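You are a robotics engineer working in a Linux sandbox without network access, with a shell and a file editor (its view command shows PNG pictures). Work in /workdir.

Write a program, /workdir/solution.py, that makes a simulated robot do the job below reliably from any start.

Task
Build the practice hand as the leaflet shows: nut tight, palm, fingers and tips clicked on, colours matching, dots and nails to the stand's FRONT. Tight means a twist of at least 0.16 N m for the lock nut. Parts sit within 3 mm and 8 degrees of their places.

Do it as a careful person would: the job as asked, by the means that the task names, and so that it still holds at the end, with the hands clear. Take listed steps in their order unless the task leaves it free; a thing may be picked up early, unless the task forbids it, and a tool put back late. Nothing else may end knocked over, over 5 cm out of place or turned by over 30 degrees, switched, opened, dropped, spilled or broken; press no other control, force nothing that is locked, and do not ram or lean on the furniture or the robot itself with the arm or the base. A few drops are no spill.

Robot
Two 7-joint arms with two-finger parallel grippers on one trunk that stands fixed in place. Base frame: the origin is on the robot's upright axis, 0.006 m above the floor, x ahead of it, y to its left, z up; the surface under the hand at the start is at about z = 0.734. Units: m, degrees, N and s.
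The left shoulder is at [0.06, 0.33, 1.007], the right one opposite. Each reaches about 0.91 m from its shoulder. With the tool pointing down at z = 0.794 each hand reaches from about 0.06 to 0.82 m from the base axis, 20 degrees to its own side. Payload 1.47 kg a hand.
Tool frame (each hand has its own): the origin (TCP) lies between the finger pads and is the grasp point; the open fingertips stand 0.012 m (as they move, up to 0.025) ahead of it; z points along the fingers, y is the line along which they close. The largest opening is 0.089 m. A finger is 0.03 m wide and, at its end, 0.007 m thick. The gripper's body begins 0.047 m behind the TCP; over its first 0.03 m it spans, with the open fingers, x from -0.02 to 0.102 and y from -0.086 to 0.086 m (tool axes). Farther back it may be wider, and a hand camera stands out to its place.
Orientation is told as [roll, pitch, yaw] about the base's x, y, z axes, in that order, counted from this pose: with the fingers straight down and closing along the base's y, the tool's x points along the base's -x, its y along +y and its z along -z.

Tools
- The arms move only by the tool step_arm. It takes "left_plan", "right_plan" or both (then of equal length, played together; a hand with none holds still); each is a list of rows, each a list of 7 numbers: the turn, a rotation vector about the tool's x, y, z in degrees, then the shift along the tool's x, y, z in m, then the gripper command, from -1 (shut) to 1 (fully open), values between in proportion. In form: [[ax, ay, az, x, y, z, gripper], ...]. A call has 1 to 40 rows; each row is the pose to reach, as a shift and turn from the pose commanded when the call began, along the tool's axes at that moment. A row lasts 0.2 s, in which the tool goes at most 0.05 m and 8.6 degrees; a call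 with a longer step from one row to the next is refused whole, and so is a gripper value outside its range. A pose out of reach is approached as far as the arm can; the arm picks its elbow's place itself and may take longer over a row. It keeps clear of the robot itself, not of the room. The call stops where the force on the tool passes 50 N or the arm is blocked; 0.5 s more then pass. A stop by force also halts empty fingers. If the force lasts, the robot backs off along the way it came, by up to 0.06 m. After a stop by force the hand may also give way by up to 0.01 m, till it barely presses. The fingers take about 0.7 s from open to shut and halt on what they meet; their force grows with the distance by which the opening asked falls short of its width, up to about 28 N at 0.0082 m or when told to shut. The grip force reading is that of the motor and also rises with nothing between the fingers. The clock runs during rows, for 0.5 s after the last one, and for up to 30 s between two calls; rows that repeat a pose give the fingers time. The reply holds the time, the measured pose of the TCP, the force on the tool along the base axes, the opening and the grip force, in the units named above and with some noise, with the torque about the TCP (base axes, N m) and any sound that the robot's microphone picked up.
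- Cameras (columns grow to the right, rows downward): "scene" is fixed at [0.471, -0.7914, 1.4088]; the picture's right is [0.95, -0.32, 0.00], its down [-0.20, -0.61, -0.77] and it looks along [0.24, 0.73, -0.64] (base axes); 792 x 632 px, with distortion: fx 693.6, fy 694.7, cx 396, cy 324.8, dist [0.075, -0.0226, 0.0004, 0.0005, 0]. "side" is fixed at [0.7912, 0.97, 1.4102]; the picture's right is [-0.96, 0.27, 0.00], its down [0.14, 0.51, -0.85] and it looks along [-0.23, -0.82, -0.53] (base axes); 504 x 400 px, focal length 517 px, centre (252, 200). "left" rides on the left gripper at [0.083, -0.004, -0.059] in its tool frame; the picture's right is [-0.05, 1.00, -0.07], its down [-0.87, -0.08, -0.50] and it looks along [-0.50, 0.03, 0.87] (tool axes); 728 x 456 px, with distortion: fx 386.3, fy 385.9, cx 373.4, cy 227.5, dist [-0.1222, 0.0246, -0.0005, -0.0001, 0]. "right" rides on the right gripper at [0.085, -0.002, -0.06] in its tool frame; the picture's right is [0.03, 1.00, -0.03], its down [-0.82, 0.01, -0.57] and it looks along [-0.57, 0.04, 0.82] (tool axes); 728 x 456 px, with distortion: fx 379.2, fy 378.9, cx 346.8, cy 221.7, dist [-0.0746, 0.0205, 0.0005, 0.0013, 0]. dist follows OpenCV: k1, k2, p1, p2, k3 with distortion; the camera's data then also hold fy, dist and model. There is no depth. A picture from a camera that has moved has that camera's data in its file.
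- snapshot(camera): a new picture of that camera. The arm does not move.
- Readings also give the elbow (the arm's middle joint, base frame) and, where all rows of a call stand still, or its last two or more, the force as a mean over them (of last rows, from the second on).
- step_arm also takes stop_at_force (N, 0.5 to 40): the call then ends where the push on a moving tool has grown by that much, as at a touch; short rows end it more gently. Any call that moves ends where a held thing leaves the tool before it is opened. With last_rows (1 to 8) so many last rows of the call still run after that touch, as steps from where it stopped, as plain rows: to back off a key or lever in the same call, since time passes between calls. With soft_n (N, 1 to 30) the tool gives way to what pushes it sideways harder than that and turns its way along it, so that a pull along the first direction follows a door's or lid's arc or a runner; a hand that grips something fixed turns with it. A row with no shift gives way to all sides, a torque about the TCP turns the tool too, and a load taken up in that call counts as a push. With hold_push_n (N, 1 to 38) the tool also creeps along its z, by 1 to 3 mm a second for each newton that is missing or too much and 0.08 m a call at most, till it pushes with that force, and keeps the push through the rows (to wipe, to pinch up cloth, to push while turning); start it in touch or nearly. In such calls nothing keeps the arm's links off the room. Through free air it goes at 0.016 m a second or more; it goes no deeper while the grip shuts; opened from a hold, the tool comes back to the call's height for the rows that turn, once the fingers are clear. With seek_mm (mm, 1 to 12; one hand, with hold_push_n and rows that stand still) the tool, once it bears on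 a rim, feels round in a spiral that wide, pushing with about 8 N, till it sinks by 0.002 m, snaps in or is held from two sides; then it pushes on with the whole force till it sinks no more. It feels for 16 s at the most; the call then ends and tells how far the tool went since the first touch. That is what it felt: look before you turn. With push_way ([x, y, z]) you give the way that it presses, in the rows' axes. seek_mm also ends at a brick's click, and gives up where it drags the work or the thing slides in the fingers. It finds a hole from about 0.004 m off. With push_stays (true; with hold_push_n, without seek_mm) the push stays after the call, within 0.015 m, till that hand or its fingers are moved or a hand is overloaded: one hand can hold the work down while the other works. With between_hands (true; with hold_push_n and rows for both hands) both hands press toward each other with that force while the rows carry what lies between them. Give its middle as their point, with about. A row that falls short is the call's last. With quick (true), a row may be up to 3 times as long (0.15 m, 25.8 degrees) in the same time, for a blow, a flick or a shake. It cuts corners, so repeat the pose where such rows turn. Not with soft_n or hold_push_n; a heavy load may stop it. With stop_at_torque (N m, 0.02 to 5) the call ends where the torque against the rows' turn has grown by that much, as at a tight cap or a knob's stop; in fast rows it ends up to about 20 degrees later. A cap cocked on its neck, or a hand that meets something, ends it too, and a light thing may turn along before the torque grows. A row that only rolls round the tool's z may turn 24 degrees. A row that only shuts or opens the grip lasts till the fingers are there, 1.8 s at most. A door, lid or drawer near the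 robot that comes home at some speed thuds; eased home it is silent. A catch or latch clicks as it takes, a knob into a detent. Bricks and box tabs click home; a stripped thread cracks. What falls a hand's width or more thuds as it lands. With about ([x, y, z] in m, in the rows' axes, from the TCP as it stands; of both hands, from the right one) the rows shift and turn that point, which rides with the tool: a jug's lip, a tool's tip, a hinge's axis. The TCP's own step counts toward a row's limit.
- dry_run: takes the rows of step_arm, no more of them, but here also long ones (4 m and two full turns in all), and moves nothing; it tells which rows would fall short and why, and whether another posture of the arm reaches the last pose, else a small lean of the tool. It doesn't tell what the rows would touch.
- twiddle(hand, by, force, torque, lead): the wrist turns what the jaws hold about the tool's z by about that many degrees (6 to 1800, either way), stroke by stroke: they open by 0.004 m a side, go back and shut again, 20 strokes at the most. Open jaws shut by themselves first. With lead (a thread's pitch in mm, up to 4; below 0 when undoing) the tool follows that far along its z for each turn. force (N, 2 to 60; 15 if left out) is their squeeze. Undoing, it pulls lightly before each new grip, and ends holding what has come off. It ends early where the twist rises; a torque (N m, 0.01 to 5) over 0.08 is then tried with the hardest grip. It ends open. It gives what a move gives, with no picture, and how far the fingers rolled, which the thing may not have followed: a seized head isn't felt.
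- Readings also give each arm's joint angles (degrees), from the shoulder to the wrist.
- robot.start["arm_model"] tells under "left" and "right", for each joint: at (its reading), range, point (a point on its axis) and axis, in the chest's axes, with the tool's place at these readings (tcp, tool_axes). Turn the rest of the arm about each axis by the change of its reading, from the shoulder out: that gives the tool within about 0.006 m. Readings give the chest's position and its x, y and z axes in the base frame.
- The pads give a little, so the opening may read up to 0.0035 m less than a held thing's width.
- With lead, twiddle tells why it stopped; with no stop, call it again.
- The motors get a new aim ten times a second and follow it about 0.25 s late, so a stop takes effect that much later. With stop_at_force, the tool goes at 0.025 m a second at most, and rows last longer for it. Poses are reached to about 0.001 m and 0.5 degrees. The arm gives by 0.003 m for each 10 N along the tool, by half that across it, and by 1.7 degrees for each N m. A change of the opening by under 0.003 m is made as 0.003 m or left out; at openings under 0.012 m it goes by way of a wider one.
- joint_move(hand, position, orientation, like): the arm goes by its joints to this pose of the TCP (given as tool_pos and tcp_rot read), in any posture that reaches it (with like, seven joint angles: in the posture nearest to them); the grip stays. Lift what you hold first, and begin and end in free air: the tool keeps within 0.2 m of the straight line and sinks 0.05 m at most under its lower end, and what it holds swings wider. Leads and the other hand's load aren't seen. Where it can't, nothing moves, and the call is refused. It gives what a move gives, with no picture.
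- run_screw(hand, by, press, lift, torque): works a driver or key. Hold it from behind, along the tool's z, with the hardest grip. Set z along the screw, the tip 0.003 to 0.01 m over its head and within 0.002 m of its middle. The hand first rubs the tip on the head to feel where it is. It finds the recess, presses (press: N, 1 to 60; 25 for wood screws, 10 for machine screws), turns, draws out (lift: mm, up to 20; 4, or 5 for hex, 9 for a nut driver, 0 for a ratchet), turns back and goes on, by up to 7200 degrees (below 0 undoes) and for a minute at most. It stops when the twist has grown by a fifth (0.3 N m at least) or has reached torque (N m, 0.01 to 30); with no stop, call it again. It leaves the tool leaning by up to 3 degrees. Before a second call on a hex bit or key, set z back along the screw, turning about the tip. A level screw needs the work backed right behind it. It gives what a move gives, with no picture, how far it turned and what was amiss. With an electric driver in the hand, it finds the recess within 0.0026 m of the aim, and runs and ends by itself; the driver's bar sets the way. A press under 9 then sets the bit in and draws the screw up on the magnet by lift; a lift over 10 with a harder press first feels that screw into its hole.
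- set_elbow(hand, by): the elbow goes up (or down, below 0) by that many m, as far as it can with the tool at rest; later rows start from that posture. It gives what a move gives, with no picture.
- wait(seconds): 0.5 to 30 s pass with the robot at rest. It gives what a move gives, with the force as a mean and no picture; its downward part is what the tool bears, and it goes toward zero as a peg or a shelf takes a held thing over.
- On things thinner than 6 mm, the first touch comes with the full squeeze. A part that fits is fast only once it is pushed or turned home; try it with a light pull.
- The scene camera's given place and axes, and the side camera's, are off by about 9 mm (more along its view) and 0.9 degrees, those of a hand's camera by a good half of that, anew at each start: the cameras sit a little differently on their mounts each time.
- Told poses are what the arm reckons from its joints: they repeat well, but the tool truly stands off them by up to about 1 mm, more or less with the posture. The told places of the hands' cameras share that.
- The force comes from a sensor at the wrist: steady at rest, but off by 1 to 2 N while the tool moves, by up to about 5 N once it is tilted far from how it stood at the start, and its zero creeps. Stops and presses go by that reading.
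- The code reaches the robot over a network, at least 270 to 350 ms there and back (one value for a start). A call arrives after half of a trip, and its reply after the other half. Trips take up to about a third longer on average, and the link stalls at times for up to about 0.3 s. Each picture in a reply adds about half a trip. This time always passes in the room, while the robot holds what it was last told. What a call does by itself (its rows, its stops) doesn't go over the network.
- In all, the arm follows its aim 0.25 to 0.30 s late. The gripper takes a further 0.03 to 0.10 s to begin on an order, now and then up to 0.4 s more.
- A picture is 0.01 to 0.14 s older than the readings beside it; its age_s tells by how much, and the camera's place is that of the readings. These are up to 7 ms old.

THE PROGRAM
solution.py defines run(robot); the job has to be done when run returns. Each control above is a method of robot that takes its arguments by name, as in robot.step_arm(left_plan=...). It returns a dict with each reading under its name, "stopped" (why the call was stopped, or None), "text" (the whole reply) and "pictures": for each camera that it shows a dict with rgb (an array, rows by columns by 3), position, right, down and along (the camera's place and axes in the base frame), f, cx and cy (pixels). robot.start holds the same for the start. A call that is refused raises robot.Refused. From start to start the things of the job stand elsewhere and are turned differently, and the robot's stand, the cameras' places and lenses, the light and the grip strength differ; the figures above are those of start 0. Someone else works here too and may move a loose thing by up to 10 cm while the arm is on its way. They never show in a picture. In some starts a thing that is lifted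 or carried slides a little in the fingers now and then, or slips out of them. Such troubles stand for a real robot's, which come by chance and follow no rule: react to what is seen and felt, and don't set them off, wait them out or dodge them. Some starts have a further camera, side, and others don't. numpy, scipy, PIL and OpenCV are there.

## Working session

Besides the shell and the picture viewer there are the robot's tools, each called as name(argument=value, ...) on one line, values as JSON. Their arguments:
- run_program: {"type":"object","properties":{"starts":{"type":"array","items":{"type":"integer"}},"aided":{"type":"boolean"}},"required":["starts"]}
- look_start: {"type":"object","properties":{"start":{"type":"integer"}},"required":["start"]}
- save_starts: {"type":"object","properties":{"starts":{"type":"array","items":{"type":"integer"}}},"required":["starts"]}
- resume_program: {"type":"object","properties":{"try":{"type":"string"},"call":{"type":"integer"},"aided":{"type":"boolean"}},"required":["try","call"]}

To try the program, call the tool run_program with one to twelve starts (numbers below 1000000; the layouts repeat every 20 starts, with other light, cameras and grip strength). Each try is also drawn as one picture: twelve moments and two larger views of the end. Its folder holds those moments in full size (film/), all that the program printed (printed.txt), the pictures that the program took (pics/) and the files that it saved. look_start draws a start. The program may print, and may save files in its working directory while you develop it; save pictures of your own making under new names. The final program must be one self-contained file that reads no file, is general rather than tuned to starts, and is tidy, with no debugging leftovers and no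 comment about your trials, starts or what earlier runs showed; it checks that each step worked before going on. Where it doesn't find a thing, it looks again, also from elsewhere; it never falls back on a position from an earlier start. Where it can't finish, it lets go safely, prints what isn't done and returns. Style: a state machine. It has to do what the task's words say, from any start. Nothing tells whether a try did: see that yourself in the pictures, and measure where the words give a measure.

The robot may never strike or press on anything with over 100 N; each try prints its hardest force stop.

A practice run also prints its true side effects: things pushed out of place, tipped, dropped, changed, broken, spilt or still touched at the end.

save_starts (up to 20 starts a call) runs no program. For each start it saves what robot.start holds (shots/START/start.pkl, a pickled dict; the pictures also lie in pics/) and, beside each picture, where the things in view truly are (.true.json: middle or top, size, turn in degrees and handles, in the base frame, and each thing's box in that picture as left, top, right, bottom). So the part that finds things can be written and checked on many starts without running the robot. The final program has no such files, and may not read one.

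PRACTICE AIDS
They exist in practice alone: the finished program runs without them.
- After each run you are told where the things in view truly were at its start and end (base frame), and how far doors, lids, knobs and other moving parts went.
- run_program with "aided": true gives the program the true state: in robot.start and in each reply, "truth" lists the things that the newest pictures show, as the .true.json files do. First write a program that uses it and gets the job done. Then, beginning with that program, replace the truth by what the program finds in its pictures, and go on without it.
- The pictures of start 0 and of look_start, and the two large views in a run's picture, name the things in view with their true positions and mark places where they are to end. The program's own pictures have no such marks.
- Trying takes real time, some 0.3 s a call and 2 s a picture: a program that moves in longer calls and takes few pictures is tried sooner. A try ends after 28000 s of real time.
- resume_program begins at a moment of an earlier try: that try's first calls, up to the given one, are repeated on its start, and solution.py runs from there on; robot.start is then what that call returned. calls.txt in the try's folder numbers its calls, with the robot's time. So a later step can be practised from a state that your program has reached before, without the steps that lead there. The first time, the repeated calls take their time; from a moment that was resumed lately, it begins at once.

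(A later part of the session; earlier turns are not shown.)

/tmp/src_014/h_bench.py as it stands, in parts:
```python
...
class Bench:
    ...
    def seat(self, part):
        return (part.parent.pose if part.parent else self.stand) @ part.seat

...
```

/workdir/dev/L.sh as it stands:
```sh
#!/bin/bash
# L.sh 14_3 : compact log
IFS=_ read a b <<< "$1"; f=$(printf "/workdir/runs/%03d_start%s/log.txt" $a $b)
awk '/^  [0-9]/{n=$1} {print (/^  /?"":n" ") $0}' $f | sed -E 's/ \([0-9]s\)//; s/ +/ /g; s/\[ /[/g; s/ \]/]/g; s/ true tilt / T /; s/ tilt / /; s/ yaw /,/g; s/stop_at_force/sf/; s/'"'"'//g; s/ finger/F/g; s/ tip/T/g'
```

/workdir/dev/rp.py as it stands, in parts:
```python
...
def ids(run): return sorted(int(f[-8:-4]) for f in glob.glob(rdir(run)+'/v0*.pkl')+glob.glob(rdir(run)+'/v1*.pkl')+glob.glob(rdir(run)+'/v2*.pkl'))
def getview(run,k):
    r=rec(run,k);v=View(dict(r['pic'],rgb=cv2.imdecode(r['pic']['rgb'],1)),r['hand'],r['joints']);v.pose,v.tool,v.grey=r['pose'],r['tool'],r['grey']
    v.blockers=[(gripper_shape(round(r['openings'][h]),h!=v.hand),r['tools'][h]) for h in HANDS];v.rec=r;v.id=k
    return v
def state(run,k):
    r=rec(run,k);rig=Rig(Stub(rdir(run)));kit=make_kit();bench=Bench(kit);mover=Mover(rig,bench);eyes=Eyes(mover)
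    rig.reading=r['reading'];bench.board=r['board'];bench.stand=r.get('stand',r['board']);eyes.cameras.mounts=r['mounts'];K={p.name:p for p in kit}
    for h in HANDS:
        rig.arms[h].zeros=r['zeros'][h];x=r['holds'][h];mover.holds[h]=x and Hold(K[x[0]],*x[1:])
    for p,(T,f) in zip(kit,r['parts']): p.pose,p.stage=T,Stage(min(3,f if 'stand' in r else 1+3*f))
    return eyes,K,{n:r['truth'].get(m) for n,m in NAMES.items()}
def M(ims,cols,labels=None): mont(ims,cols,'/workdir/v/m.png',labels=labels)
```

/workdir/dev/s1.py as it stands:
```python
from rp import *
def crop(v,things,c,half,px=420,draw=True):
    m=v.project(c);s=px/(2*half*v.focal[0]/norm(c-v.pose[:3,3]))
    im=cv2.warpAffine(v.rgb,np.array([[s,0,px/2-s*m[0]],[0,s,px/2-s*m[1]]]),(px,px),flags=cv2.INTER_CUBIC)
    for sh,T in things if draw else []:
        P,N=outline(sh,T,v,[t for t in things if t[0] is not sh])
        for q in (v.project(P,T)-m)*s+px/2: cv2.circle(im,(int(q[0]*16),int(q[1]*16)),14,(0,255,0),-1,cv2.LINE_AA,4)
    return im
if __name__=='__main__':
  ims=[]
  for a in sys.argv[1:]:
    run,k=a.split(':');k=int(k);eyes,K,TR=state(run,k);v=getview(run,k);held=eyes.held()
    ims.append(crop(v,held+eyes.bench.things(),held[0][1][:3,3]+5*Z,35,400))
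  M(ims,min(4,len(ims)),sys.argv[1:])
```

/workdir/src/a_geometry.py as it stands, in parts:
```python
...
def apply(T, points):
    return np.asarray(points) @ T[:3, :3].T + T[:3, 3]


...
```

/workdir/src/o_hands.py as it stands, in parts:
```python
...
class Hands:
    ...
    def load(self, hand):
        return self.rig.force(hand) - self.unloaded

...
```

```bash
cd /workdir; dev/L.sh 15_11 | grep -v "^ " | grep -v "track\|survey" | cut -c1-140 | sed 's/ inhand.*//; s/ SEAT.*|/ |/' | awk '$1<440' | head -110
```

```text
81 inspect palm [746.2 -113.5 793.6] 0.2,-93.3 | err [1.2 0.5 -0.4] T 0,-93.0
81 plan palm: right merit 0.97 th-50 ph-180 w35.6 cost -1.7 to [697.1 63.7 834.8] seats=True 
81 pick palm
89 confirm palm q0.83 [745.9 -113.9 793.9] 0.3,-93.2 | err [0.9 0.1 -0.1] T 0,-93.0
94 sight_held q0.77 [746.7 -114.7 834.7] 0.1,-93.5 | err [0.7 -0.7 0.7] T 0,-93.0
94 put_on right
98 sight_held q0.77 [696.5 50.8 917.8] 0.3,-93.5 | err [0.5 -0.2 0.8] T 0,-93.0
106 sight_held q0.72 [696.3 50.2 908.3] 0.5,-93.3 | err [0.3 0.2 0.3] T 0,-93.0
106 aim 2 [696. 51.6 900.8] move [-0.4 -0.4 -22.] turn [0.3 0.3 -0.1]
109 sight_held q0.76 [696.5 49.8 905.] 0.2,-93.3 | err [0.5 -0.2 -0.] T 0,-93.0
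109 aim 2 [695.8 51.6 900.6] move [-0.7 -0.5 -19.] turn [-0.2 0. -0.1]
112 bear 6 load [0.5 0.7 5.1] turned [0.1 -0.1 0.] off [-0.3 -0.2 1.6]
112 slide_on palm k0 True off [-0.3 -0.2 1.6]
113 bear 3 load [0.2 -0.7 4.] turned [-0. 0. 0.] off [-0.2 0.2 1.7]
113 release palm clicks 0 off [-0.2 0.2 1.7]
117 on_seat palm q0.70 [-0.1 -0.5 1.4] [-0.1 0.1 0.2] | err [1.1 -0.4 -1.2] T 0,-93.0
117 press palm
129 bear 6 load [2.8 0.2 6.6] turned [0. -0.3 0.2]
130 bear 11 load [1.7 -0.7 10.] turned [-0.2 0. 0.1]
131 bear 16 load [1.6 -0.7 15.2] turned [-0.1 0. -0.4]
132 bear 21 load [5.7 -1.2 20.4] turned [0.3 0.3 0.1] CLICK
133 bear 3 load [-0.8 -0.5 0.5] turned [0. 0.3 0.1] CLICK
145 on_seat palm q0.81 [-0. -0.7 0.3] [0.1 0.1 0.] | err [1.5 0.6 -0.2] T 0,-93.0
159 inspect thumbF [822.1 109.2 753.9] 87.8,160.4 | err [1.1 1.2 0.9] T 89,160.0
159 plan thumbF: left merit 0.96 th88 ph6 w39.4 cost 1.3 to [631.9 149.9 752.4] seats=False 
159 pick thumbF
165 confirm thumbF q0.85 [822.1 109.2 753.9] 88.0,159.3 | err [1.1 1.2 0.9] T 89,160.0
170 sight_held q0.48 [822.1 108.4 794.2] 88.2,158.8 | err [1.1 0.4 2.2] T 90,160.0
170 set_down left
175 sight_held q0.48 [625.2 167.3 792.3] 90.1,-159.6 | err [1.2 0.3 1.3] T 91,-159.0
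177 release thumbF
190 inspect thumbF [624.6 167.9 753.3] 90.2,-159.4 | err [0.6 0.9 0.3] T 89,-159.0
190 plan thumbF: left merit 0.48 th-30 ph-90 w21.0 cost 2.8 to [633.2 167.8 742.6] seats=False 
190 pick thumbF
199 confirm thumbF q0.83 [624.7 168.9 753.2] 90.1,-158.9 | err [0.7 1.9 0.2] T 89,-159.0
204 sight_held q0.40 [624.2 168.1 793.5] 89.9,-159.5 | err [1.2 1.1 0.5] T 89,-159.0
204 set_down left
211 sight_held q0.14 [633.5 167.9 802.3] 0.5,-12.8 | err [0.5 0.9 0.3] T 1,-11.0
213 release thumbF
228 inspect thumbF [633.1 166.8 763.1] 0.2,-12.2 | err [1.1 0.8 1.1] T 0,-11.0
228 plan thumbF: left merit 1.01 th25 ph-180 w19.5 cost -0.1 to [693.7 2.4 878.8] seats=True 
228 pick thumbF
233 confirm thumbF q0.87 [632.8 166.6 763.1] 0.1,-11.3 | err [0.8 0.6 1.1] T 0,-11.0
238 sight_held q0.31 [632.8 166.2 803.3] 0.1,-13.1 | err [0.8 0.2 1.3] T 0,-11.0
238 put_on left
243 sight_held q0.21 [692.9 2.6 972.1] 0.5,-92.1 | err [0.9 0.6 1.1] T 0,-91.0
251 sight_held q0.25 [693.2 3.5 916.9] 0.4,-93.0 | err [1.2 0.5 0.9] T 1,-93.0
251 aim 2 [692.6 -1.2 915.8] move [-0.3 -0.6 -18.1] turn [0.1 -0.3 -0.7]
254 sight_held q0.28 [692.3 3.1 914.1] 0.2,-94.3 | err [0.3 1.1 1.1] T 1,-93.0
254 aim 2 [692.5 -1.2 916.2] move [0.2 -0.3 -15.] turn [0.1 0.3 0.6]
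257 bear 6 load [2.9 -2.7 4.] turned [-0.1 0.1 -0.1] off [-0.2 0.2 1.4]
257 slide_on thumbF k0 True off [-0.2 0.2 1.4]
258 bear 3 load [-0.7 -0.2 4.3] turned [0.3 0.3 0.5] off [0.1 0.2 1.3]
258 release thumbF clicks 0 off [0.1 0.2 1.3]
262 on_seat thumbF q0.63 [0. 0.3 1.5] [0.8 -0.5 0.4] | err [0.8 0.6 -1.7] T 0,-92.0
262 press thumbF
274 bear 6 load [0.6 -0.6 7.1] turned [-0.1 -0.1 0.]
275 bear 11 load [1.7 -0.9 9.9] turned [0.2 -0.1 -0.1]
276 bear 16 load [-0.1 -0.9 16.1] turned [-0. 0.2 0.4]
277 bear 21 load [4.9 -4.4 20.5] turned [0.1 -0.1 -0.5] CLICK
278 bear 3 load [-0.2 -1.1 1.] turned [-0.2 0.4 0.4] CLICK
289 on_seat thumbF q0.78 [0.2 -0.2 0.2] [-0.7 -0. 0.3] | err [0.9 0.5 0.3] T 0,-94.0
302 inspect thumbT [563.9 -149.5 752.6] 87.3,153.8 | err [0.9 -0.5 0.6] T 87,153.0
302 plan thumbT: left merit 0.04 th-35 ph-100 w19.2 cost 2.6 to [637.4 237.6 742.6] seats=False 
302 pick thumbT
315 confirm thumbT q0.81 [564.8 -148.6 752.6] 87.3,153.6 | err [1.8 0.4 0.6] T 87,153.0
320 sight_held q0.23 [563.7 -148.5 792.8] 87.3,153.7 | err [0.7 0.5 0.8] T 87,153.0
320 set_down left
328 sight_held q0.45 [637.3 237.1 798.4] 0.1,-13.2 | err [0.3 0.1 0.4] T 0,-12.0
330 release thumbT
345 inspect thumbT [637.6 237.6 760.2] 0.5,-12.1 | err [0.6 0.6 1.2] T 0,-12.0
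345 plan thumbT: left merit 0.72 th40 ph-170 w18.9 cost -1.1 to [691.9 1.5 908.8] seats=True 
345 pick thumbT
351 confirm thumbT q0.80 [637.4 237.8 760.1] 0.6,-12.8 | err [0.4 0.8 1.1] T 0,-12.0
356 sight_held q0.60 [637.6 237.9 800.4] 3.4,-12.7 | err [0.6 0.9 0.4] T 1,-10.0
356 put_on left
361 sight_held q0.46 [691.5 1.2 969.8] 0.2,-94.9 | err [1.5 0.2 0.8] T 2,-92.0
369 sight_held q0.57 [691.5 1.7 941.] 0.2,-95.5 | err [1.5 0.7 1.] T 2,-93.0
369 aim 2 [690.6 4.9 942.] move [0.3 -0.5 -15.2] turn [-0.2 -0.1 0.4]
372 sight_held q0.40 [691.8 1.2 938.4] 0.9,-95.2 | err [0.8 0.2 1.4] T 2,-92.0
372 aim 2 [690.5 5.5 942.1] move [-0.1 0.5 -12.2] turn [0.8 0. 0.]
375 bear 6 load [0. -1.3 4.7] turned [0.2 0.2 0.] off [-0.3 0.2 7.]
376 bear 11 load [1.6 -2. 9.4] turned [0. -0.2 0.] off [-0.6 -0.2 6.]
377 bear 16 load [1.2 -2.6 13.5] turned [-0.2 0.2 -0.1] off [-0.5 -0.2 4.3]
377 slide_on thumbT k0 True off [-0.5 -0.2 4.3]
378 bear 3 load [-1.1 -1.6 4.5] turned [0.4 0.5 -0.3] off [-0.5 -0.1 4.4]
378 release thumbT clicks 0 off [-0.5 -0.1 4.4]
382 on_seat thumbT q0.70 [-0.1 -0.5 4.2] [-0.6 0.2 1.6] | err [1.7 0.5 -4.5] T 2,-92.0
382 press thumbT
394 bear 6 load [-1.8 -0.1 5.8] turned [-0.1 -0.3 0.]
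395 bear 11 load [-3.9 0. 9.4] turned [-0. 0.1 0.1]
396 bear 16 load [-1.7 0. 16.4] turned [0.2 0.1 0.1]
397 bear 21 load [-0.9 -1.5 20.9] turned [-0.1 -0.3 -0.2]
398 bear 26 load [2.2 -1.6 26.9] turned [-0.1 0.2 0.1]
399 bear 31 load [-1.8 -2.2 30.3] turned [-0.2 0. -0.1]
400 bear 36 load [-2. -2. 35.5] turned [0.2 -0.2 -0.]
401 bear 40 load [0.1 2.4 37.2] turned [0.1 -0.1 0.7]
402 bear 3 load [-1.6 0.4 3.9] turned [0.1 0.5 -0.5]
414 on_seat thumbT q0.11 [0.2 -1.2 1.9] [-1.3 0. 0.6] | err [7.3 -9.1 -3.5] T 40,-107.0
414 !! check [thumbT] n414: the thumbT is not on its seat
414 withdraw left
414 withdraw right
424 on_seat thumbT q0.10 [0.3 -0.9 1.7] [-0.9 -0.1 0.1] | err [7.3 -9. -3.5] T 40,-107.0
436 search thumbT None
```

```bash
cd /workdir; dev/L.sh 15_11 | awk '$1>=392 && $1<=402' | grep "^ " | cut -c1-100; for s in 1 12; do echo == $s; dev/L.sh 15_$s | grep -v "^ " | grep -v "track\|survey\|pick \|confirm\|put_on [lr]\|set_down\|withdraw" | cut -c1-150 | sed 's/ inhand.*//; s/ SEAT.*|/ |/; s/turned \[[^]]*\]//; s/q\([0-9.]*\) \[[^]]*\] \([-0-9.]*,\)/q\1 \2/' > /tmp/o$s.txt; grep -E "bear|!!|plan|on_seat|weak" /tmp/o$s.txt | head -64; done
```

```text
 392 t709 step_ l [672.8 2.8 968.] F [1.4 -0.5 -1.6] Tz0.06 w0.0 {sf: 5.0} 
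 393 t713 step_ l [672.7 2.9 961.2] F [0.7 -0.3 2.] Tz0.06 w0.0 {sf: 4} 
 394 t715 step_ l [671.6 2.9 960.6] F [-0.4 -0.6 4.2] Tz0.08 w0.0 
 395 t717 step_ l [668.7 5. 959.3] F [-2.5 -0.5 7.8] Tz0.05 w0.0 
 396 t719 step_ l [666.1 6.3 957.5] F [-0.3 -0.5 14.8] Tz0.05 w0.0 
 397 t721 step_ l [665.8 6.6 957.3] F [0.5 -2. 19.3] Tz0.01 w0.0 
 398 t723 step_ l [665.5 8.8 957.2] F [3.6 -2.1 25.3] Tz0.04 w0.0 
 399 t725 step_ l [664.7 9.4 956.9] F [-0.4 -2.7 28.7] Tz-0.02 w0.0 
 400 t727 step_ l [663.3 11.8 956.] F [-0.6 -2.5 33.9] Tz0.00 w0.0 
 401 t729 step_ l [663.3 19.5 953.4] F [1.5 1.9 35.6] Tz0.11 w0.0 
 402 t731 step_ l [671.3 16.4 953.8] F [-0.2 -0.1 2.3] Tz0.05 w0.0 
== 1
81 plan palm: right merit 0.63 th-95 ph-90 w55.1 cost -0.8 to [691.7 -15.4 1775.4] seats=False left merit 1.05 th-70 ph0 w35.6 cost 0.0 to [707.4 106.
127 bear 6 load [0.1 0.4 5.4]  off [0.1 0.1 1.2]
128 bear 3 load [-0.1 0.3 3.9]  off [-0.1 0.2 1.7]
132 on_seat palm q0.67 [-0.2 -0.3 1.5] [0.3 0.1 0.3] | err [0.9 -0.4 -1.8] T 0,-95.0
145 bear 6 load [1.2 1.1 4.8] 
146 bear 11 load [-0.3 0.3 9.3] 
147 bear 16 load [1.7 1.4 14.4] 
148 bear 21 load [-0.4 0.6 20.5] 
149 bear 26 load [2.1 1.8 22.8] 
150 bear 31 load [3. 2.4 28.5]  CLICK
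151 bear 3 load [-4.4 -4.1 9.6]  CLICK
165 on_seat palm q0.59 [0.1 -0.7 0.2] [-0.1 0. 1.1] | err [1.7 0.6 -0.8] T 0,-95.0
176 plan thumbF: left merit 0.53 th55 ph90 w21.0 cost 2.4 to [648.4 213.8 755.] seats=False 
206 plan thumbF: left merit 1.01 th25 ph-180 w19.5 cost 0.6 to [701.5 46.5 891.2] seats=True 
218 !! put_on [thumbF] n218: the thumbF slipped out of the jaws
242 plan thumbF: left merit 0.53 th-35 ph90 w21.0 cost -0.6 to [700.4 -53.2 755.] seats=False 
279 plan thumbF: right merit 0.98 th45 ph0 w19.5 cost -2.3 to [701.5 46.5 891.2] seats=True 
308 bear 6 load [1.3 0.4 5.1]  off [-0.2 -0.4 1.7]
309 bear 3 load [0.1 0.3 2.7]  off [0.2 -0.2 1.8]
313 on_seat thumbF q0.55 [-0. -0.4 1.2] [-0.8 -0.2 0.7] | err [0.5 0.6 -1.3] T 0,-94.0
325 bear 6 load [-0.8 -1.5 5.2] 
326 bear 11 load [1.1 -0.5 10.4] 
327 bear 16 load [-0.2 -1.8 15.2] 
328 bear 21 load [1. -1.4 19.7]  CLICK
329 bear 3 load [-3.6 -5.3 4.5]  CLICK
343 on_seat thumbF q0.60 [0.6 -0.3 0.6] [-0.5 -0.7 1.] | err [0.9 0.4 -0.3] T 0,-100.0
355 plan thumbT: right merit 0.70 th85 ph90 w19.3 cost 5.2 to [599. 108.4 755.] seats=False 
395 plan thumbT: left merit 0.67 th-25 ph20 w19.5 cost 0.5 to [689.9 44.4 921.2] seats=True 
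428 bear 6 load [0.5 -0.8 4.8]  off [-0.2 0.7 7.6]
429 bear 11 load [0.1 -2.1 9.3]  off [-0.3 0.3 6.8]
430 bear 16 load [1.3 -3.6 14.]  off [-0.2 0.2 6.2]
431 bear 21 load [0.1 -3.1 18.7]  off [-0.4 -0.1 4.6]
432 bear 3 load [-1.7 0.7 5.1]  off [-0.3 -0.1 4.6]
436 on_seat thumbT q0.69 [0.1 -0.1 4.3] [-0. -0.1 -0.1] | err [1. -0.1 -5.1] T 1,-103.0
448 bear 6 load [-1.3 0.1 6.5] 
449 bear 11 load [-2.8 0.5 10.1] 
450 bear 16 load [-6.2 0.8 17.] 
451 bear 21 load [-1.6 -1.5 20.5] 
452 bear 26 load [0.8 -2.3 26.5] 
453 bear 31 load [-0.8 -4.3 31.7] 
454 bear 36 load [0.5 -4.2 36.] 
455 bear 40 load [-0.6 -2.5 39.9] 
456 bear 42 load [0.5 1.7 39.5] 
457 bear 3 load [-0.1 -0.5 0.6] 
467 on_seat thumbT q0.14 [0.2 -0.5 1.3] [-0.2 -0.3 0.6] | err [4. -7.7 -3.1] T 34,-107.0
467 !! check [thumbT] n467: the thumbT is not on its seat
477 on_seat thumbT q0.11 [0.8 -0.7 2.2] [-0.7 0.1 0.6] | err [4.1 -7.5 -3.1] T 34,-107.0
500 !! locate [thumbT] n500: the thumbT is not where it seemed to be
== 12
81 plan palm: right merit 0.68 th95 ph90 w55.1 cost -2.8 to [683.3 -111.2 1768.] seats=False left merit 1.06 th-80 ph0 w35.6 cost 0.0 to [684.1 79.4 8
130 bear 6 load [0.3 0. 5.8]  off [-0.1 -0.1 1.2]
131 bear 3 load [0.2 0.2 4.]  off [0.1 -0.2 1.2]
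135 on_seat palm q0.79 [-0.1 -0.2 1.3] [-0. -0. 0.2] | err [0.7 0.7 -1.5] T 0,-83.0
149 bear 6 load [1.4 -0.7 6.5] 
150 bear 11 load [0.9 -0.6 10.4] 
151 bear 16 load [2.8 -0.3 16.1] 
152 bear 21 load [1.6 -0.7 21.] 
153 bear 26 load [1.6 -1.1 25.1]  CLICK
154 bear 3 load [-0.5 -0.1 0.6]  CLICK
165 on_seat palm q0.78 [-0.2 -0.3 0.1] [-0.1 -0.2 0.9] | err [0.7 -0.2 -0.5] T 0,-83.0
176 plan thumbF: left merit 0.93 th90 ph100 w20.9 cost 5.5 to [583.5 7.6 749.3] seats=False 
202 !! locate [thumbF] n202: the left arm was stopped: stopped (left hand): the force on the tool passed its limit at 60 N (the readings are from afte
215 plan thumbF: left merit 1.01 th-15 ph10 w19.5 cost 0.5 to [691.2 18.8 885.5] seats=True 
248 bear 6 load [0.9 0.1 5.]  off [0.3 -0.3 11.9]
249 bear 0 load [0.2 0.4 0.3]  off [1.2 0.4 12.]
255 bear 6 load [0.3 -1.3 5.4]  off [-0.3 -0.1 11.6]
256 bear 0 load [-0.3 0.1 0.7]  off [-0.4 -0. 11.6]
260 bear 6 load [0.7 -0.6 5.7]  off [-1.1 0.9 11.8]
261 bear 0 load [-0.2 0. 0.1]  off [-0.4 0.7 11.9]
265 bear 6 load [-0.1 -0.2 5.4]  off [-0.2 -1. 11.8]
266 bear 0 load [0.2 0. 0.1]  off [-0.2 -1.1 11.8]
270 bear 6 load [0.6 -1.2 5.6]  off [-0.1 1.1 11.7]
271 bear 0 load [-0.2 0. 0.5]  off [0.5 0.8 11.9]
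275 bear 6 load [0.5 -0.3 5.6]  off [-2.1 0.8 11.6]
276 bear 0 load [-0.4 0.4 0.6]  off [-2.3 0.8 11.6]
280 bear 6 load [-1.6 0.9 5.9]  off [0.8 -1.3 11.6]
281 bear 0 load [0. -0.2 0.4]  off [0.9 -1.1 11.7]
285 bear 6 load [0.8 -0.3 5.4]  off [0. 1. 11.8]
286 bear 0 load [0. 0.2 0.7]  off [0. 1. 11.8]
292 bear 6 load [0.8 -0.7 4.6]  off [0.3 -0.3 12.3]
293 bear 0 load [-0.2 0. 0.7]  off [0.1 -0.2 12.3]
297 bear 6 load [1.1 -0.6 4.6]  off [-1. 0.2 12.3]
298 bear 0 load [-0.1 -0.1 0.9]  off [-0.3 -0.4 12.1]
302 bear 6 load [0.2 -0.4 5.7]  off [0.5 -2.2 12.3]
303 bear 0 load [0.1 0. 0.7]  off [-0.4 -1.9 12.3]
307 bear 6 load [0.5 -0.7 5.3]  off [0.1 1.9 12.1]
308 bear 0 load [-0.3 -0.1 0.4]  off [-0. 2. 12.2]
312 bear 6 load [-0.2 -1.1 5.4]  off [-2.1 0.6 12.1]
313 bear 0 load [-0.2 0. 0.5]  off [-2.2 0.6 12.1]
317 bear 6 load [-0.1 -0.3 5.1]  off [0.2 0.5 12.2]
318 bear 0 load [-0.6 -0.2 2.3]  off [0.2 0.5 12.2]
322 bear 6 load [1.1 -0.3 5.8]  off [-0.4 1.1 12.2]
323 bear 0 load [0.1 -0.1 0.1]  off [0.3 1.5 12.8]
327 bear 6 load [0.1 -1. 5.7]  off [-2. -2.2 12.]
328 bear 0 load [-0.3 -0.1 0.8]  off [-2.4 -2.2 12.]
332 bear 6 load [4.9 -1.3 1.1]  off [2.7 2. 6.4]
333 bear 3 load [1.3 -0.3 -0.4]  off [2.8 2.1 3.7]
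337 on_seat thumbF q0.64 [-0.6 -0.2 1.8] [-0.2 -0.1 -0.2] | err [-3.3 -2.5 -2.] T 0,-84.0
349 bear 6 load [0.8 0.2 6.5] 
350 bear 11 load [0. -0.4 9.9] 
351 bear 16 load [1.4 -1. 15.2] 
352 bear 21 load [0.1 -0.8 20.3] 
353 bear 26 load [4. -2.1 24.7]  CLICK
354 bear 3 load [-1.4 -2.3 4.4]  CLICK
366 on_seat thumbF q0.68 [0.1 -0.2 0.2] [-0.6 -0.3 -0.5] | err [0.3 0.8 0.] T 0,-84.0
379 plan thumbT: right merit 0.36 th65 ph90 w19.3 cost 2.7 to [603.3 170.9 749.3] seats=False 
415 plan thumbT: right merit 0.75 th45 ph-10 w18.9 cost -0.2 to [694.3 20.8 915.5] seats=True 
451 bear 6 load [-1.5 -0.3 5.2]  off [-0.2 -0.1 7.]
452 bear 11 load [1.4 -1.2 8.5]  off [-0.7 -0.5 5.4]
453 bear 3 load [0.4 -0.3 3.8]  off [-0.6 -0.5 5.3]
457 on_seat thumbT q0.63 [-0.1 0. 3.5] [0.2 0.2 -2.3] | err [0.4 0.5 -4.8] T 1,-85.0
469 bear 6 load [-1.4 -0.3 4.7] 
470 bear 11 load [-4.5 -0.7 9.3] 
```

```bash
cd /workdir; ls runs/015_start12 runs/015_start12/film | head -40 | tr '\n' ' '; dev/L.sh 15_12 | awk '$1>=190 && $1<=204 || $1>=236 && $1<=246' | cut -c1-200; dev/L.sh 15_12 | grep "track" | cut -c1-80 | tr '\n' ';'; dev/L.sh 15_12 | awk '$1>=467 && $1<=487' | grep "bear\|on_seat" | cut -c1-80; grep -h weak runs/015*/log.txt | tr '\n' ' '
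```

```text
runs/015_start12: calls.pkl calls.txt film film.png log.txt pics printed.txt solution.py start.pkl v0011.pkl v0018.pkl v0023.pkl v0029.pkl v0033.pkl v0040.pkl v0048.pkl v0052.pkl v0056.pkl v0062.pkl v0066.pkl v0072.pkl v0076.pkl v0081.pkl v0086.pkl v0091.pkl v0101.pkl v0102.pkl v0116.pkl v0123.pkl v0124.pkl v0126.pkl v0127.pkl v0134.pkl v0135.pkl v0160.pkl v0165.pkl v0170.pkl v0176.pkl v0182.pkl  190 t347 joint l [646.5 183.9 1062.8] F [-0.1 0.1 -0.1] Tz-0.01 w21.3 
 191 t349 joint l [653.8 115.3 983.5] F [-0.3 0.2 -0.4] Tz-0.04 w21.3 
 192 t351 joint l [633.8 52.9 909.2] F [-0.2 0.4 -0.1] Tz-0.04 w21.3 
 193 t353 joint l [598.2 16. 844.6] F [-0.7 0.7 -0.7] Tz-0.08 w21.3 
 194 t355 joint l [562.5 10.4 810.5] F [-0.5 0.6 -0.3] Tz-0.04 w21.3 
 196 snap left
196 sight_held q0.55 [583.5 7. 808.6] 1.4,76.5 | err [0.5 -0. 0.6] T 2,82.0 inhand [-21.6 0.7 21.]
 197 t361 step_ l [562.8 11.1 774.6] F [-0.6 0.5 0.1] Tz-0.03 w21.3 {sf: 5.0} 
 198 t364 step_ l [562.7 11.3 771.1] F [-0.5 0.1 1.] Tz-0.01 w21.3 {sf: 2.5} {stopped: row 10: touch}
198 release thumbF
 199 t365 step_ l [562.7 11.3 771.] F [-0.8 0.3 0.1] Tz0.00 w28.4 
 200 t368 step_ l [530.8 15. 770.2] F [-0.6 0.4 0.] Tz-0.01 w28.4 {sf: 10} 
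 201 t369 joint l [537. 60.8 768.3] F [7.7 -5.9 40.2] Tz-0.72 w22.8 
 202 t371 joint l [536.8 72.2 770.7] F [-3.1 1. 7.2] Tz-0.15 w27.5 {stopped: stopped: the force on the tool passed its limit at 60 N (the readings are from after the stop), differs: array([8., 8., -8.
202 !! locate [thumbF] n202: the left arm was stopped: stopped (left hand): the force on the tool passed its limit at 60 N (the readings are from after the stop); the commanded pose is now the measure
202 withdraw left
 203 t377 step_ l [536. 72.4 876.6] F [-0.4 0.4 -0.2] Tz-0.05 w28.4 {sf: 10} 
203 withdraw right
 204 t378 joint l [522.4 75.6 860.5] F [-0.5 -0.4 -0.1] Tz0.04 w28.4 
 236 t437 joint r [597.6 -344. 1043.6] F [-0.1 -0.5 0.2] Tz0.04 w61.2 
 237 t439 joint r [639. -260.3 1014.] F [-0.1 -0.4 -0.1] Tz0.03 w61.2 
 238 t441 joint r [639.9 -149.5 990.9] F [-0.1 -0.3 0.2] Tz0.01 w61.2 
 239 t443 joint r [590.2 -31.2 973.4] F [-0.1 -0.5 0.1] Tz0.04 w61.2 
 241 snap left
 242 snap right
242 track s0.39 [684.4 78.9] -83.2 true [686. 81.] -84.0
242 sight_held q0.31 [691.8 17.9 923.2] 0.4,-82.3 | err [0.8 -0.1 -0.8] T 0,-82.0 inhand [15.4 -0.3 33.5]
242 aim 2 [692.8 12. 921.9] move [-0.7 0. -18.2] turn [0.1 -0.5 -0.9]
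 243 t449 step_ l [692.5 11.6 937.] F [-0.8 -0.5 0.2] Tz0.05 w20.7 {sf: 5.0} 
 244 snap left
 245 snap right
245 track s0.39 [684.2 78.7] -83.2 true [686. 81.] -84.0
245 sight_held q0.31 [690.8 17.7 919.9] 1.0,-83.9 | err [0.8 -0.3 -0.1] T 1,-83.0 inhand [15.9 -0.1 33.6]
245 aim 2 [693.3 12.6 921.9] move [0.6 0.4 -15.1] turn [-1. 0.2 0.7]
 246 t452 step_ l [693.7 12.4 936.5] F [-0.8 -0.6 0.1] Tz0.05 w20.7 {sf: 5.0} 
124 track s0.67 [684.3 79.4] -83.5 true [684. 79.] -84.0;127 track s0.65 [684.2 79.3] -83.4 true [684. 79.] -84.0;135 track s0.70 [684.2 79.3] -83.4 true [684. 79.] -84.0;165 track s0.58 [684.2 79.4] -83.4 true [683. 79.] -84.0;242 track s0.39 [684.4 78.9] -83.2 true [686. 81.] -84.0;245 track s0.39 [684.2 78.7] -83.2 true [686. 81.] -84.0;252 track s0.39 [684.3 78.7] -83.2 true [686. 81.] -84.0;289 track s0.39 [684.2 78.7] -83.2 true [686. 81.] -84.0;337 track s0.38 [683.4 78.1] -83.1 true [686. 81.] -84.0;366 track s0.76 [686.9 81.3] -83.0 true [686. 81.] -84.0;445 track s0.80 [686.5 81.2] -83.0 true [686. 81.] -84.0;448 track s0.78 [686.6 81.2] -83.0 true [686. 81.] -84.0;457 track s0.79 [686.5 81.1] -83.1 true [686. 81.] -84.0;469 bear 6 load [-1.4 -0.3 4.7] turned [0. 0. -0.1]
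470 bear 11 load [-4.5 -0.7 9.3] turned [-0. 0.2 0.3]
471 bear 16 load [1.3 0.3 15.3] turned [-0.2 -0. -0.2]
472 bear 21 load [2.5 -1.9 21.2] turned [-0. -0. -0.1]
473 bear 26 load [1.4 -3. 24.7] turned [-0.2 -0.1 -0.1]
474 bear 31 load [3. -3.1 31.6] turned [-0.2 -0. 0.]
475 bear 36 load [-1.5 -5. 33.9] turned [-0.2 -0. 0.]
476 bear 40 load [-0.7 -4.9 39.3] turned [0.3 0.2 -0.1]
477 bear 3 load [-1.8 -0.8 2.9] turned [0.3 0.3 0.3]
weak True weak True weak False weak True weak True weak False weak True weak False weak True weak False 
```

```bash
cd /workdir/dev; cat > s2.py <<'EOF'
from s1 import *
ims=[];name=sys.argv[1]
for a in sys.argv[2:]:
    run,k=a.split(':');k=[i for i in ids(run) if i<=int(k)][-1];eyes,K,TR=state(run,k);v=getview(run,k);p=K[name];print(run,k,TR[name])
    ims.append(crop(v,[],apply(eyes.bench.seat(p),8*Z),32,380,False))
M(ims,min(4,len(ims)),sys.argv[2:])
EOF
timeout 100 python s2.py "thumb tip" 15_11:382 15_11:414 15_12:457 15_12:487; python - <<'EOF'
import json
d=json.load(open('/workdir/shots/0/pics/000_scene.true.json')) if __import__('os').path.exists('/workdir/shots/0/pics/000_scene.true.json') else None
print(type(d), d and (list(d) if isinstance(d,dict) else {k for t in d for k in t}))
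EOF
ls /workdir/v | head -50 | tr '\n' ' '
```

```text
15_11 382 {'name': 'red nail fingertip', 'centre': [0.69, 0.001, 0.93], 'size': [0.019, 0.019, 0.033], 'yaw': -92.0, 'tilt': 2, 'foot_top_z': [0.913, 0.947]}
15_11 414 {'name': 'red nail fingertip', 'centre': [0.685, 0.01, 0.929], 'size': [0.019, 0.019, 0.033], 'yaw': -107.0, 'tilt': 40, 'foot_top_z': [0.908, 0.95]}
15_12 457 {'name': 'red nail fingertip', 'centre': [0.693, 0.02, 0.937], 'size': [0.019, 0.019, 0.033], 'yaw': -85.0, 'tilt': 1, 'foot_top_z': [0.92, 0.954]}
15_12 457 {'name': 'red nail fingertip', 'centre': [0.693, 0.02, 0.937], 'size': [0.019, 0.019, 0.033], 'yaw': -85.0, 'tilt': 1, 'foot_top_z': [0.92, 0.954]}
<class 'dict'> ['time_s', 'things']
leaf.png m.png m2.png sc0.jpg sc1.jpg sc2.jpg sc3.jpg 
```

View /workdir/v/m.png

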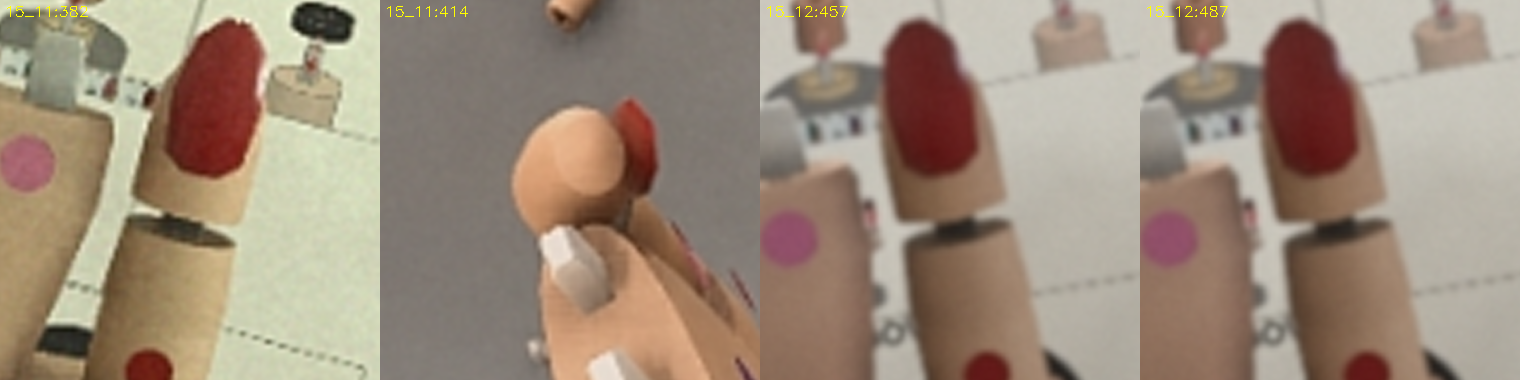

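```bash
cd /workdir && ls -la . src dev && wc -l src/*.py && free -m && nproc
```

```text
.:
total 168
drwxr-xr-x 11 agent agent   4096 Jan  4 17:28 .
drwxr-xr-x 22 root  root    4096 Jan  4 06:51 ..
drwxr-xr-x  2 agent agent   4096 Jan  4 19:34 __pycache__
drwxr-xr-x  2 agent agent   4096 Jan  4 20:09 dev
drwxr-xr-x  2 agent agent   4096 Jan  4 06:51 pics
drwxr-xr-x 46 agent agent   4096 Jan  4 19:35 runs
drwxr-xr-x 42 agent agent   4096 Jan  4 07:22 shots
-rw-r--r--  1 agent agent 126547 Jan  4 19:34 solution.py
drwxr-xr-x  2 agent agent   4096 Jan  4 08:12 src
drwxr-xr-x  2 agent agent   4096 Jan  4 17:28 src_bak1
drwxr-xr-x  3 agent agent   4096 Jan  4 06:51 start0
drwxr-xr-x  2 agent agent   4096 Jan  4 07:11 v

dev:
total 5656
drwxr-xr-x  2 agent agent    4096 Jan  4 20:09 .
drwxr-xr-x 11 agent agent    4096 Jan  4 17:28 ..
-rwxr-xr-x  1 agent agent     336 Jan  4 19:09 L.sh
-rw-r--r--  1 agent agent    3567 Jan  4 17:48 a.txt
-rw-r--r--  1 agent agent    3708 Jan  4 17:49 b.txt
-rw-r--r--  1 agent agent    3965 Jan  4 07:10 ba.py
-rw-r--r--  1 agent agent    9426 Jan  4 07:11 ba4.pkl
-rw-r--r--  1 agent agent    1862 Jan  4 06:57 base0.py
-rw-r--r--  1 agent agent    2552 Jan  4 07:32 boards.pkl
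-rwxr-xr-x  1 agent agent     167 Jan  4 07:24 build.sh
-rw-r--r--  1 agent agent     805 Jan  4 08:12 c1.py
-rw-r--r--  1 agent agent     737 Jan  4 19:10 c2.py
-rw-r--r--  1 agent agent    1855 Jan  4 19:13 c3.py
-rw-r--r--  1 agent agent  184879 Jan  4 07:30 cal.pkl
-rw-r--r--  1 agent agent     799 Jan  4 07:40 cal10.pkl
-rw-r--r--  1 agent agent     799 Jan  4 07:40 cal11.pkl
-rw-r--r--  1 agent agent     799 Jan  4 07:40 cal12.pkl
-rw-r--r--  1 agent agent     799 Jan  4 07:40 cal14.pkl
-rw-r--r--  1 agent agent     799 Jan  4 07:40 cal17.pkl
-rw-r--r--  1 agent agent     799 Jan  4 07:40 cal2.pkl
-rw-r--r--  1 agent agent     799 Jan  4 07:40 cal20.pkl
-rw-r--r--  1 agent agent     799 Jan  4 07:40 cal21.pkl
-rw-r--r--  1 agent agent     799 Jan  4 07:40 cal26.pkl
-rw-r--r--  1 agent agent     799 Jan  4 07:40 cal3.pkl
-rw-r--r--  1 agent agent     799 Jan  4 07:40 cal4.pkl
-rw-r--r--  1 agent agent     799 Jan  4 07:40 cal5.pkl
-rw-r--r--  1 agent agent     799 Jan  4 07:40 cal7.pkl
-rw-r--r--  1 agent agent     799 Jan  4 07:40 cal8.pkl
-rw-r--r--  1 agent agent     799 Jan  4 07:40 cal9.pkl
-rw-r--r--  1 agent agent    1540 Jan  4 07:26 col1.py
-rw-r--r--  1 agent agent    1419 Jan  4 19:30 col2.py
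-rw-r--r--  1 agent agent 5226129 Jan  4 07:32 cols.pkl
-rw-r--r--  1 agent agent    1262 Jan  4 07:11 d4.py
-rw-r--r--  1 agent agent    2354 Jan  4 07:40 data.py
-rw-r--r--  1 agent agent     969 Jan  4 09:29 e1.py
-rw-r--r--  1 agent agent     711 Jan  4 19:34 e15.py
-rw-r--r--  1 agent agent     256 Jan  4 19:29 ed.py
-rw-r--r--  1 agent agent    1423 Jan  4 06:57 ex1.py
-rw-r--r--  1 agent agent    1637 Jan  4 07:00 ex2.py
-rw-r--r--  1 agent agent    2761 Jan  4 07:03 ex3.py
-rw-r--r--  1 agent agent    1151 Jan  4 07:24 fake.py
-rw-r--r--  1 agent agent    2362 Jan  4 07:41 found10.pkl
-rw-r--r--  1 agent agent    2362 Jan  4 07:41 found11.pkl
-rw-r--r--  1 agent agent    2362 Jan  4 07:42 found12.pkl
-rw-r--r--  1 agent agent    2362 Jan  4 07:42 found14.pkl
-rw-r--r--  1 agent agent    2362 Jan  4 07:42 found17.pkl
-rw-r--r--  1 agent agent    2362 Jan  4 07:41 found2.pkl
-rw-r--r--  1 agent agent    2362 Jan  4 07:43 found20.pkl
-rw-r--r--  1 agent agent    2362 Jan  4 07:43 found21.pkl
-rw-r--r--  1 agent agent    2362 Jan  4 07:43 found26.pkl
-rw-r--r--  1 agent agent    2362 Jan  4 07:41 found3.pkl
-rw-r--r--  1 agent agent    2362 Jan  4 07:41 found4.pkl
-rw-r--r--  1 agent agent    2362 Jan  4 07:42 found5.pkl
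-rw-r--r--  1 agent agent    2203 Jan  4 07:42 found7.pkl
-rw-r--r--  1 agent agent    2362 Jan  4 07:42 found8.pkl
-rw-r--r--  1 agent agent    2362 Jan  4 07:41 found9.pkl
-rw-r--r--  1 agent agent    1256 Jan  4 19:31 h1.py
-rw-r--r--  1 agent agent     661 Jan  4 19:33 h2.py
-rw-r--r--  1 agent agent    7884 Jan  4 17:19 held.pkl
-rw-r--r--  1 agent agent    1505 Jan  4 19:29 i1.py
-rw-r--r--  1 agent agent    3141 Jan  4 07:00 kin0.py
-rw-r--r--  1 agent agent    7091 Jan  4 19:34 logger.py
-rwxr-xr-x  1 agent agent     209 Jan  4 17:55 mon.sh
-rw-r--r--  1 agent agent     878 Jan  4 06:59 mont.py
-rw-r--r--  1 agent agent    1350 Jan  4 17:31 p1.py
-rw-r--r--  1 agent agent    1698 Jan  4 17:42 p2.py
-rw-r--r--  1 agent agent     772 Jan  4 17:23 q1.py
-rw-r--r--  1 agent agent     626 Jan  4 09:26 q2.py
-rw-r--r--  1 agent agent     753 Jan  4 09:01 r1.py
-rw-r--r--  1 agent agent     648 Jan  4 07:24 rel.py
-rw-r--r--  1 agent agent    1064 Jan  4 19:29 resume.py
-rw-r--r--  1 agent agent    1494 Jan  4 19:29 rp.py
-rw-r--r--  1 agent agent     733 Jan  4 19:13 s1.py
-rw-r--r--  1 agent agent     306 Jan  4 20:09 s2.py
-rw-r--r--  1 agent agent    3876 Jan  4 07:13 sf1.py
-rw-r--r--  1 agent agent    2996 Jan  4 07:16 sf2.py
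-rw-r--r--  1 agent agent     962 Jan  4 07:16 sf3.py
-rw-r--r--  1 agent agent    5071 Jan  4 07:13 shapefit.py
-rw-r--r--  1 agent agent     650 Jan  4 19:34 t1.py
-rw-r--r--  1 agent agent     632 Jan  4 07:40 t2.py
-rw-r--r--  1 agent agent     489 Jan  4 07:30 t3.py
-rw-r--r--  1 agent agent    2226 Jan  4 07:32 t4.py
-rw-r--r--  1 agent agent     836 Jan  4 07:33 t5.py
-rw-r--r--  1 agent agent    1136 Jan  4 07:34 t6.py
-rw-r--r--  1 agent agent     561 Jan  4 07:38 t7.py
-rw-r--r--  1 agent agent    3131 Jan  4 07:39 t8.py
-rw-r--r--  1 agent agent     468 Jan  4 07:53 t9.py
-rw-r--r--  1 agent agent     724 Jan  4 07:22 truths.py
-rw-r--r--  1 agent agent     956 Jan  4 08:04 x1.py

src:
total 156
drwxr-xr-x  2 agent agent  4096 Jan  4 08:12 .
drwxr-xr-x 11 agent agent  4096 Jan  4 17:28 ..
-rw-r--r--  1 agent agent  3097 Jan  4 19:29 a_geometry.py
-rw-r--r--  1 agent agent  6338 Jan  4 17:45 b_solids.py
-rw-r--r--  1 agent agent  5923 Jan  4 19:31 c_parts.py
-rw-r--r--  1 agent agent 11259 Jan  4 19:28 d_arm.py
-rw-r--r--  1 agent agent  5523 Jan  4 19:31 e_view.py
-rw-r--r--  1 agent agent  4779 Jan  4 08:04 f_fit.py
-rw-r--r--  1 agent agent  5876 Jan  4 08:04 g_calibrate.py
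-rw-r--r--  1 agent agent  3120 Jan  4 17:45 h_bench.py
-rw-r--r--  1 agent agent 10428 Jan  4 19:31 i_mover.py
-rw-r--r--  1 agent agent  4136 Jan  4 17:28 j_find.py
-rw-r--r--  1 agent agent 11578 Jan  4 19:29 k_parts_find.py
-rw-r--r--  1 agent agent  5632 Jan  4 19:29 l_grasp.py
-rw-r--r--  1 agent agent 11267 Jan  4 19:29 m_planner.py
-rw-r--r--  1 agent agent 12220 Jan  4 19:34 n_eyes.py
-rw-r--r--  1 agent agent 13092 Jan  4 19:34 o_hands.py
-rw-r--r--  1 agent agent  4477 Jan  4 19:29 p_job.py
   123 src/a_geometry.py
   150 src/b_solids.py
   143 src/c_parts.py
   228 src/d_arm.py
   106 src/e_view.py
    94 src/f_fit.py
   109 src/g_calibrate.py
    63 src/h_bench.py
   202 src/i_mover.py
    81 src/j_find.py
   205 src/k_parts_find.py
   110 src/l_grasp.py
   198 src/m_planner.py
   224 src/n_eyes.py
   255 src/o_hands.py
   127 src/p_job.py
  2418 total
               total        used        free      shared  buff/cache   available
Mem:            3984         352        3399          13         459        3632
Swap:              0           0           0
2
```

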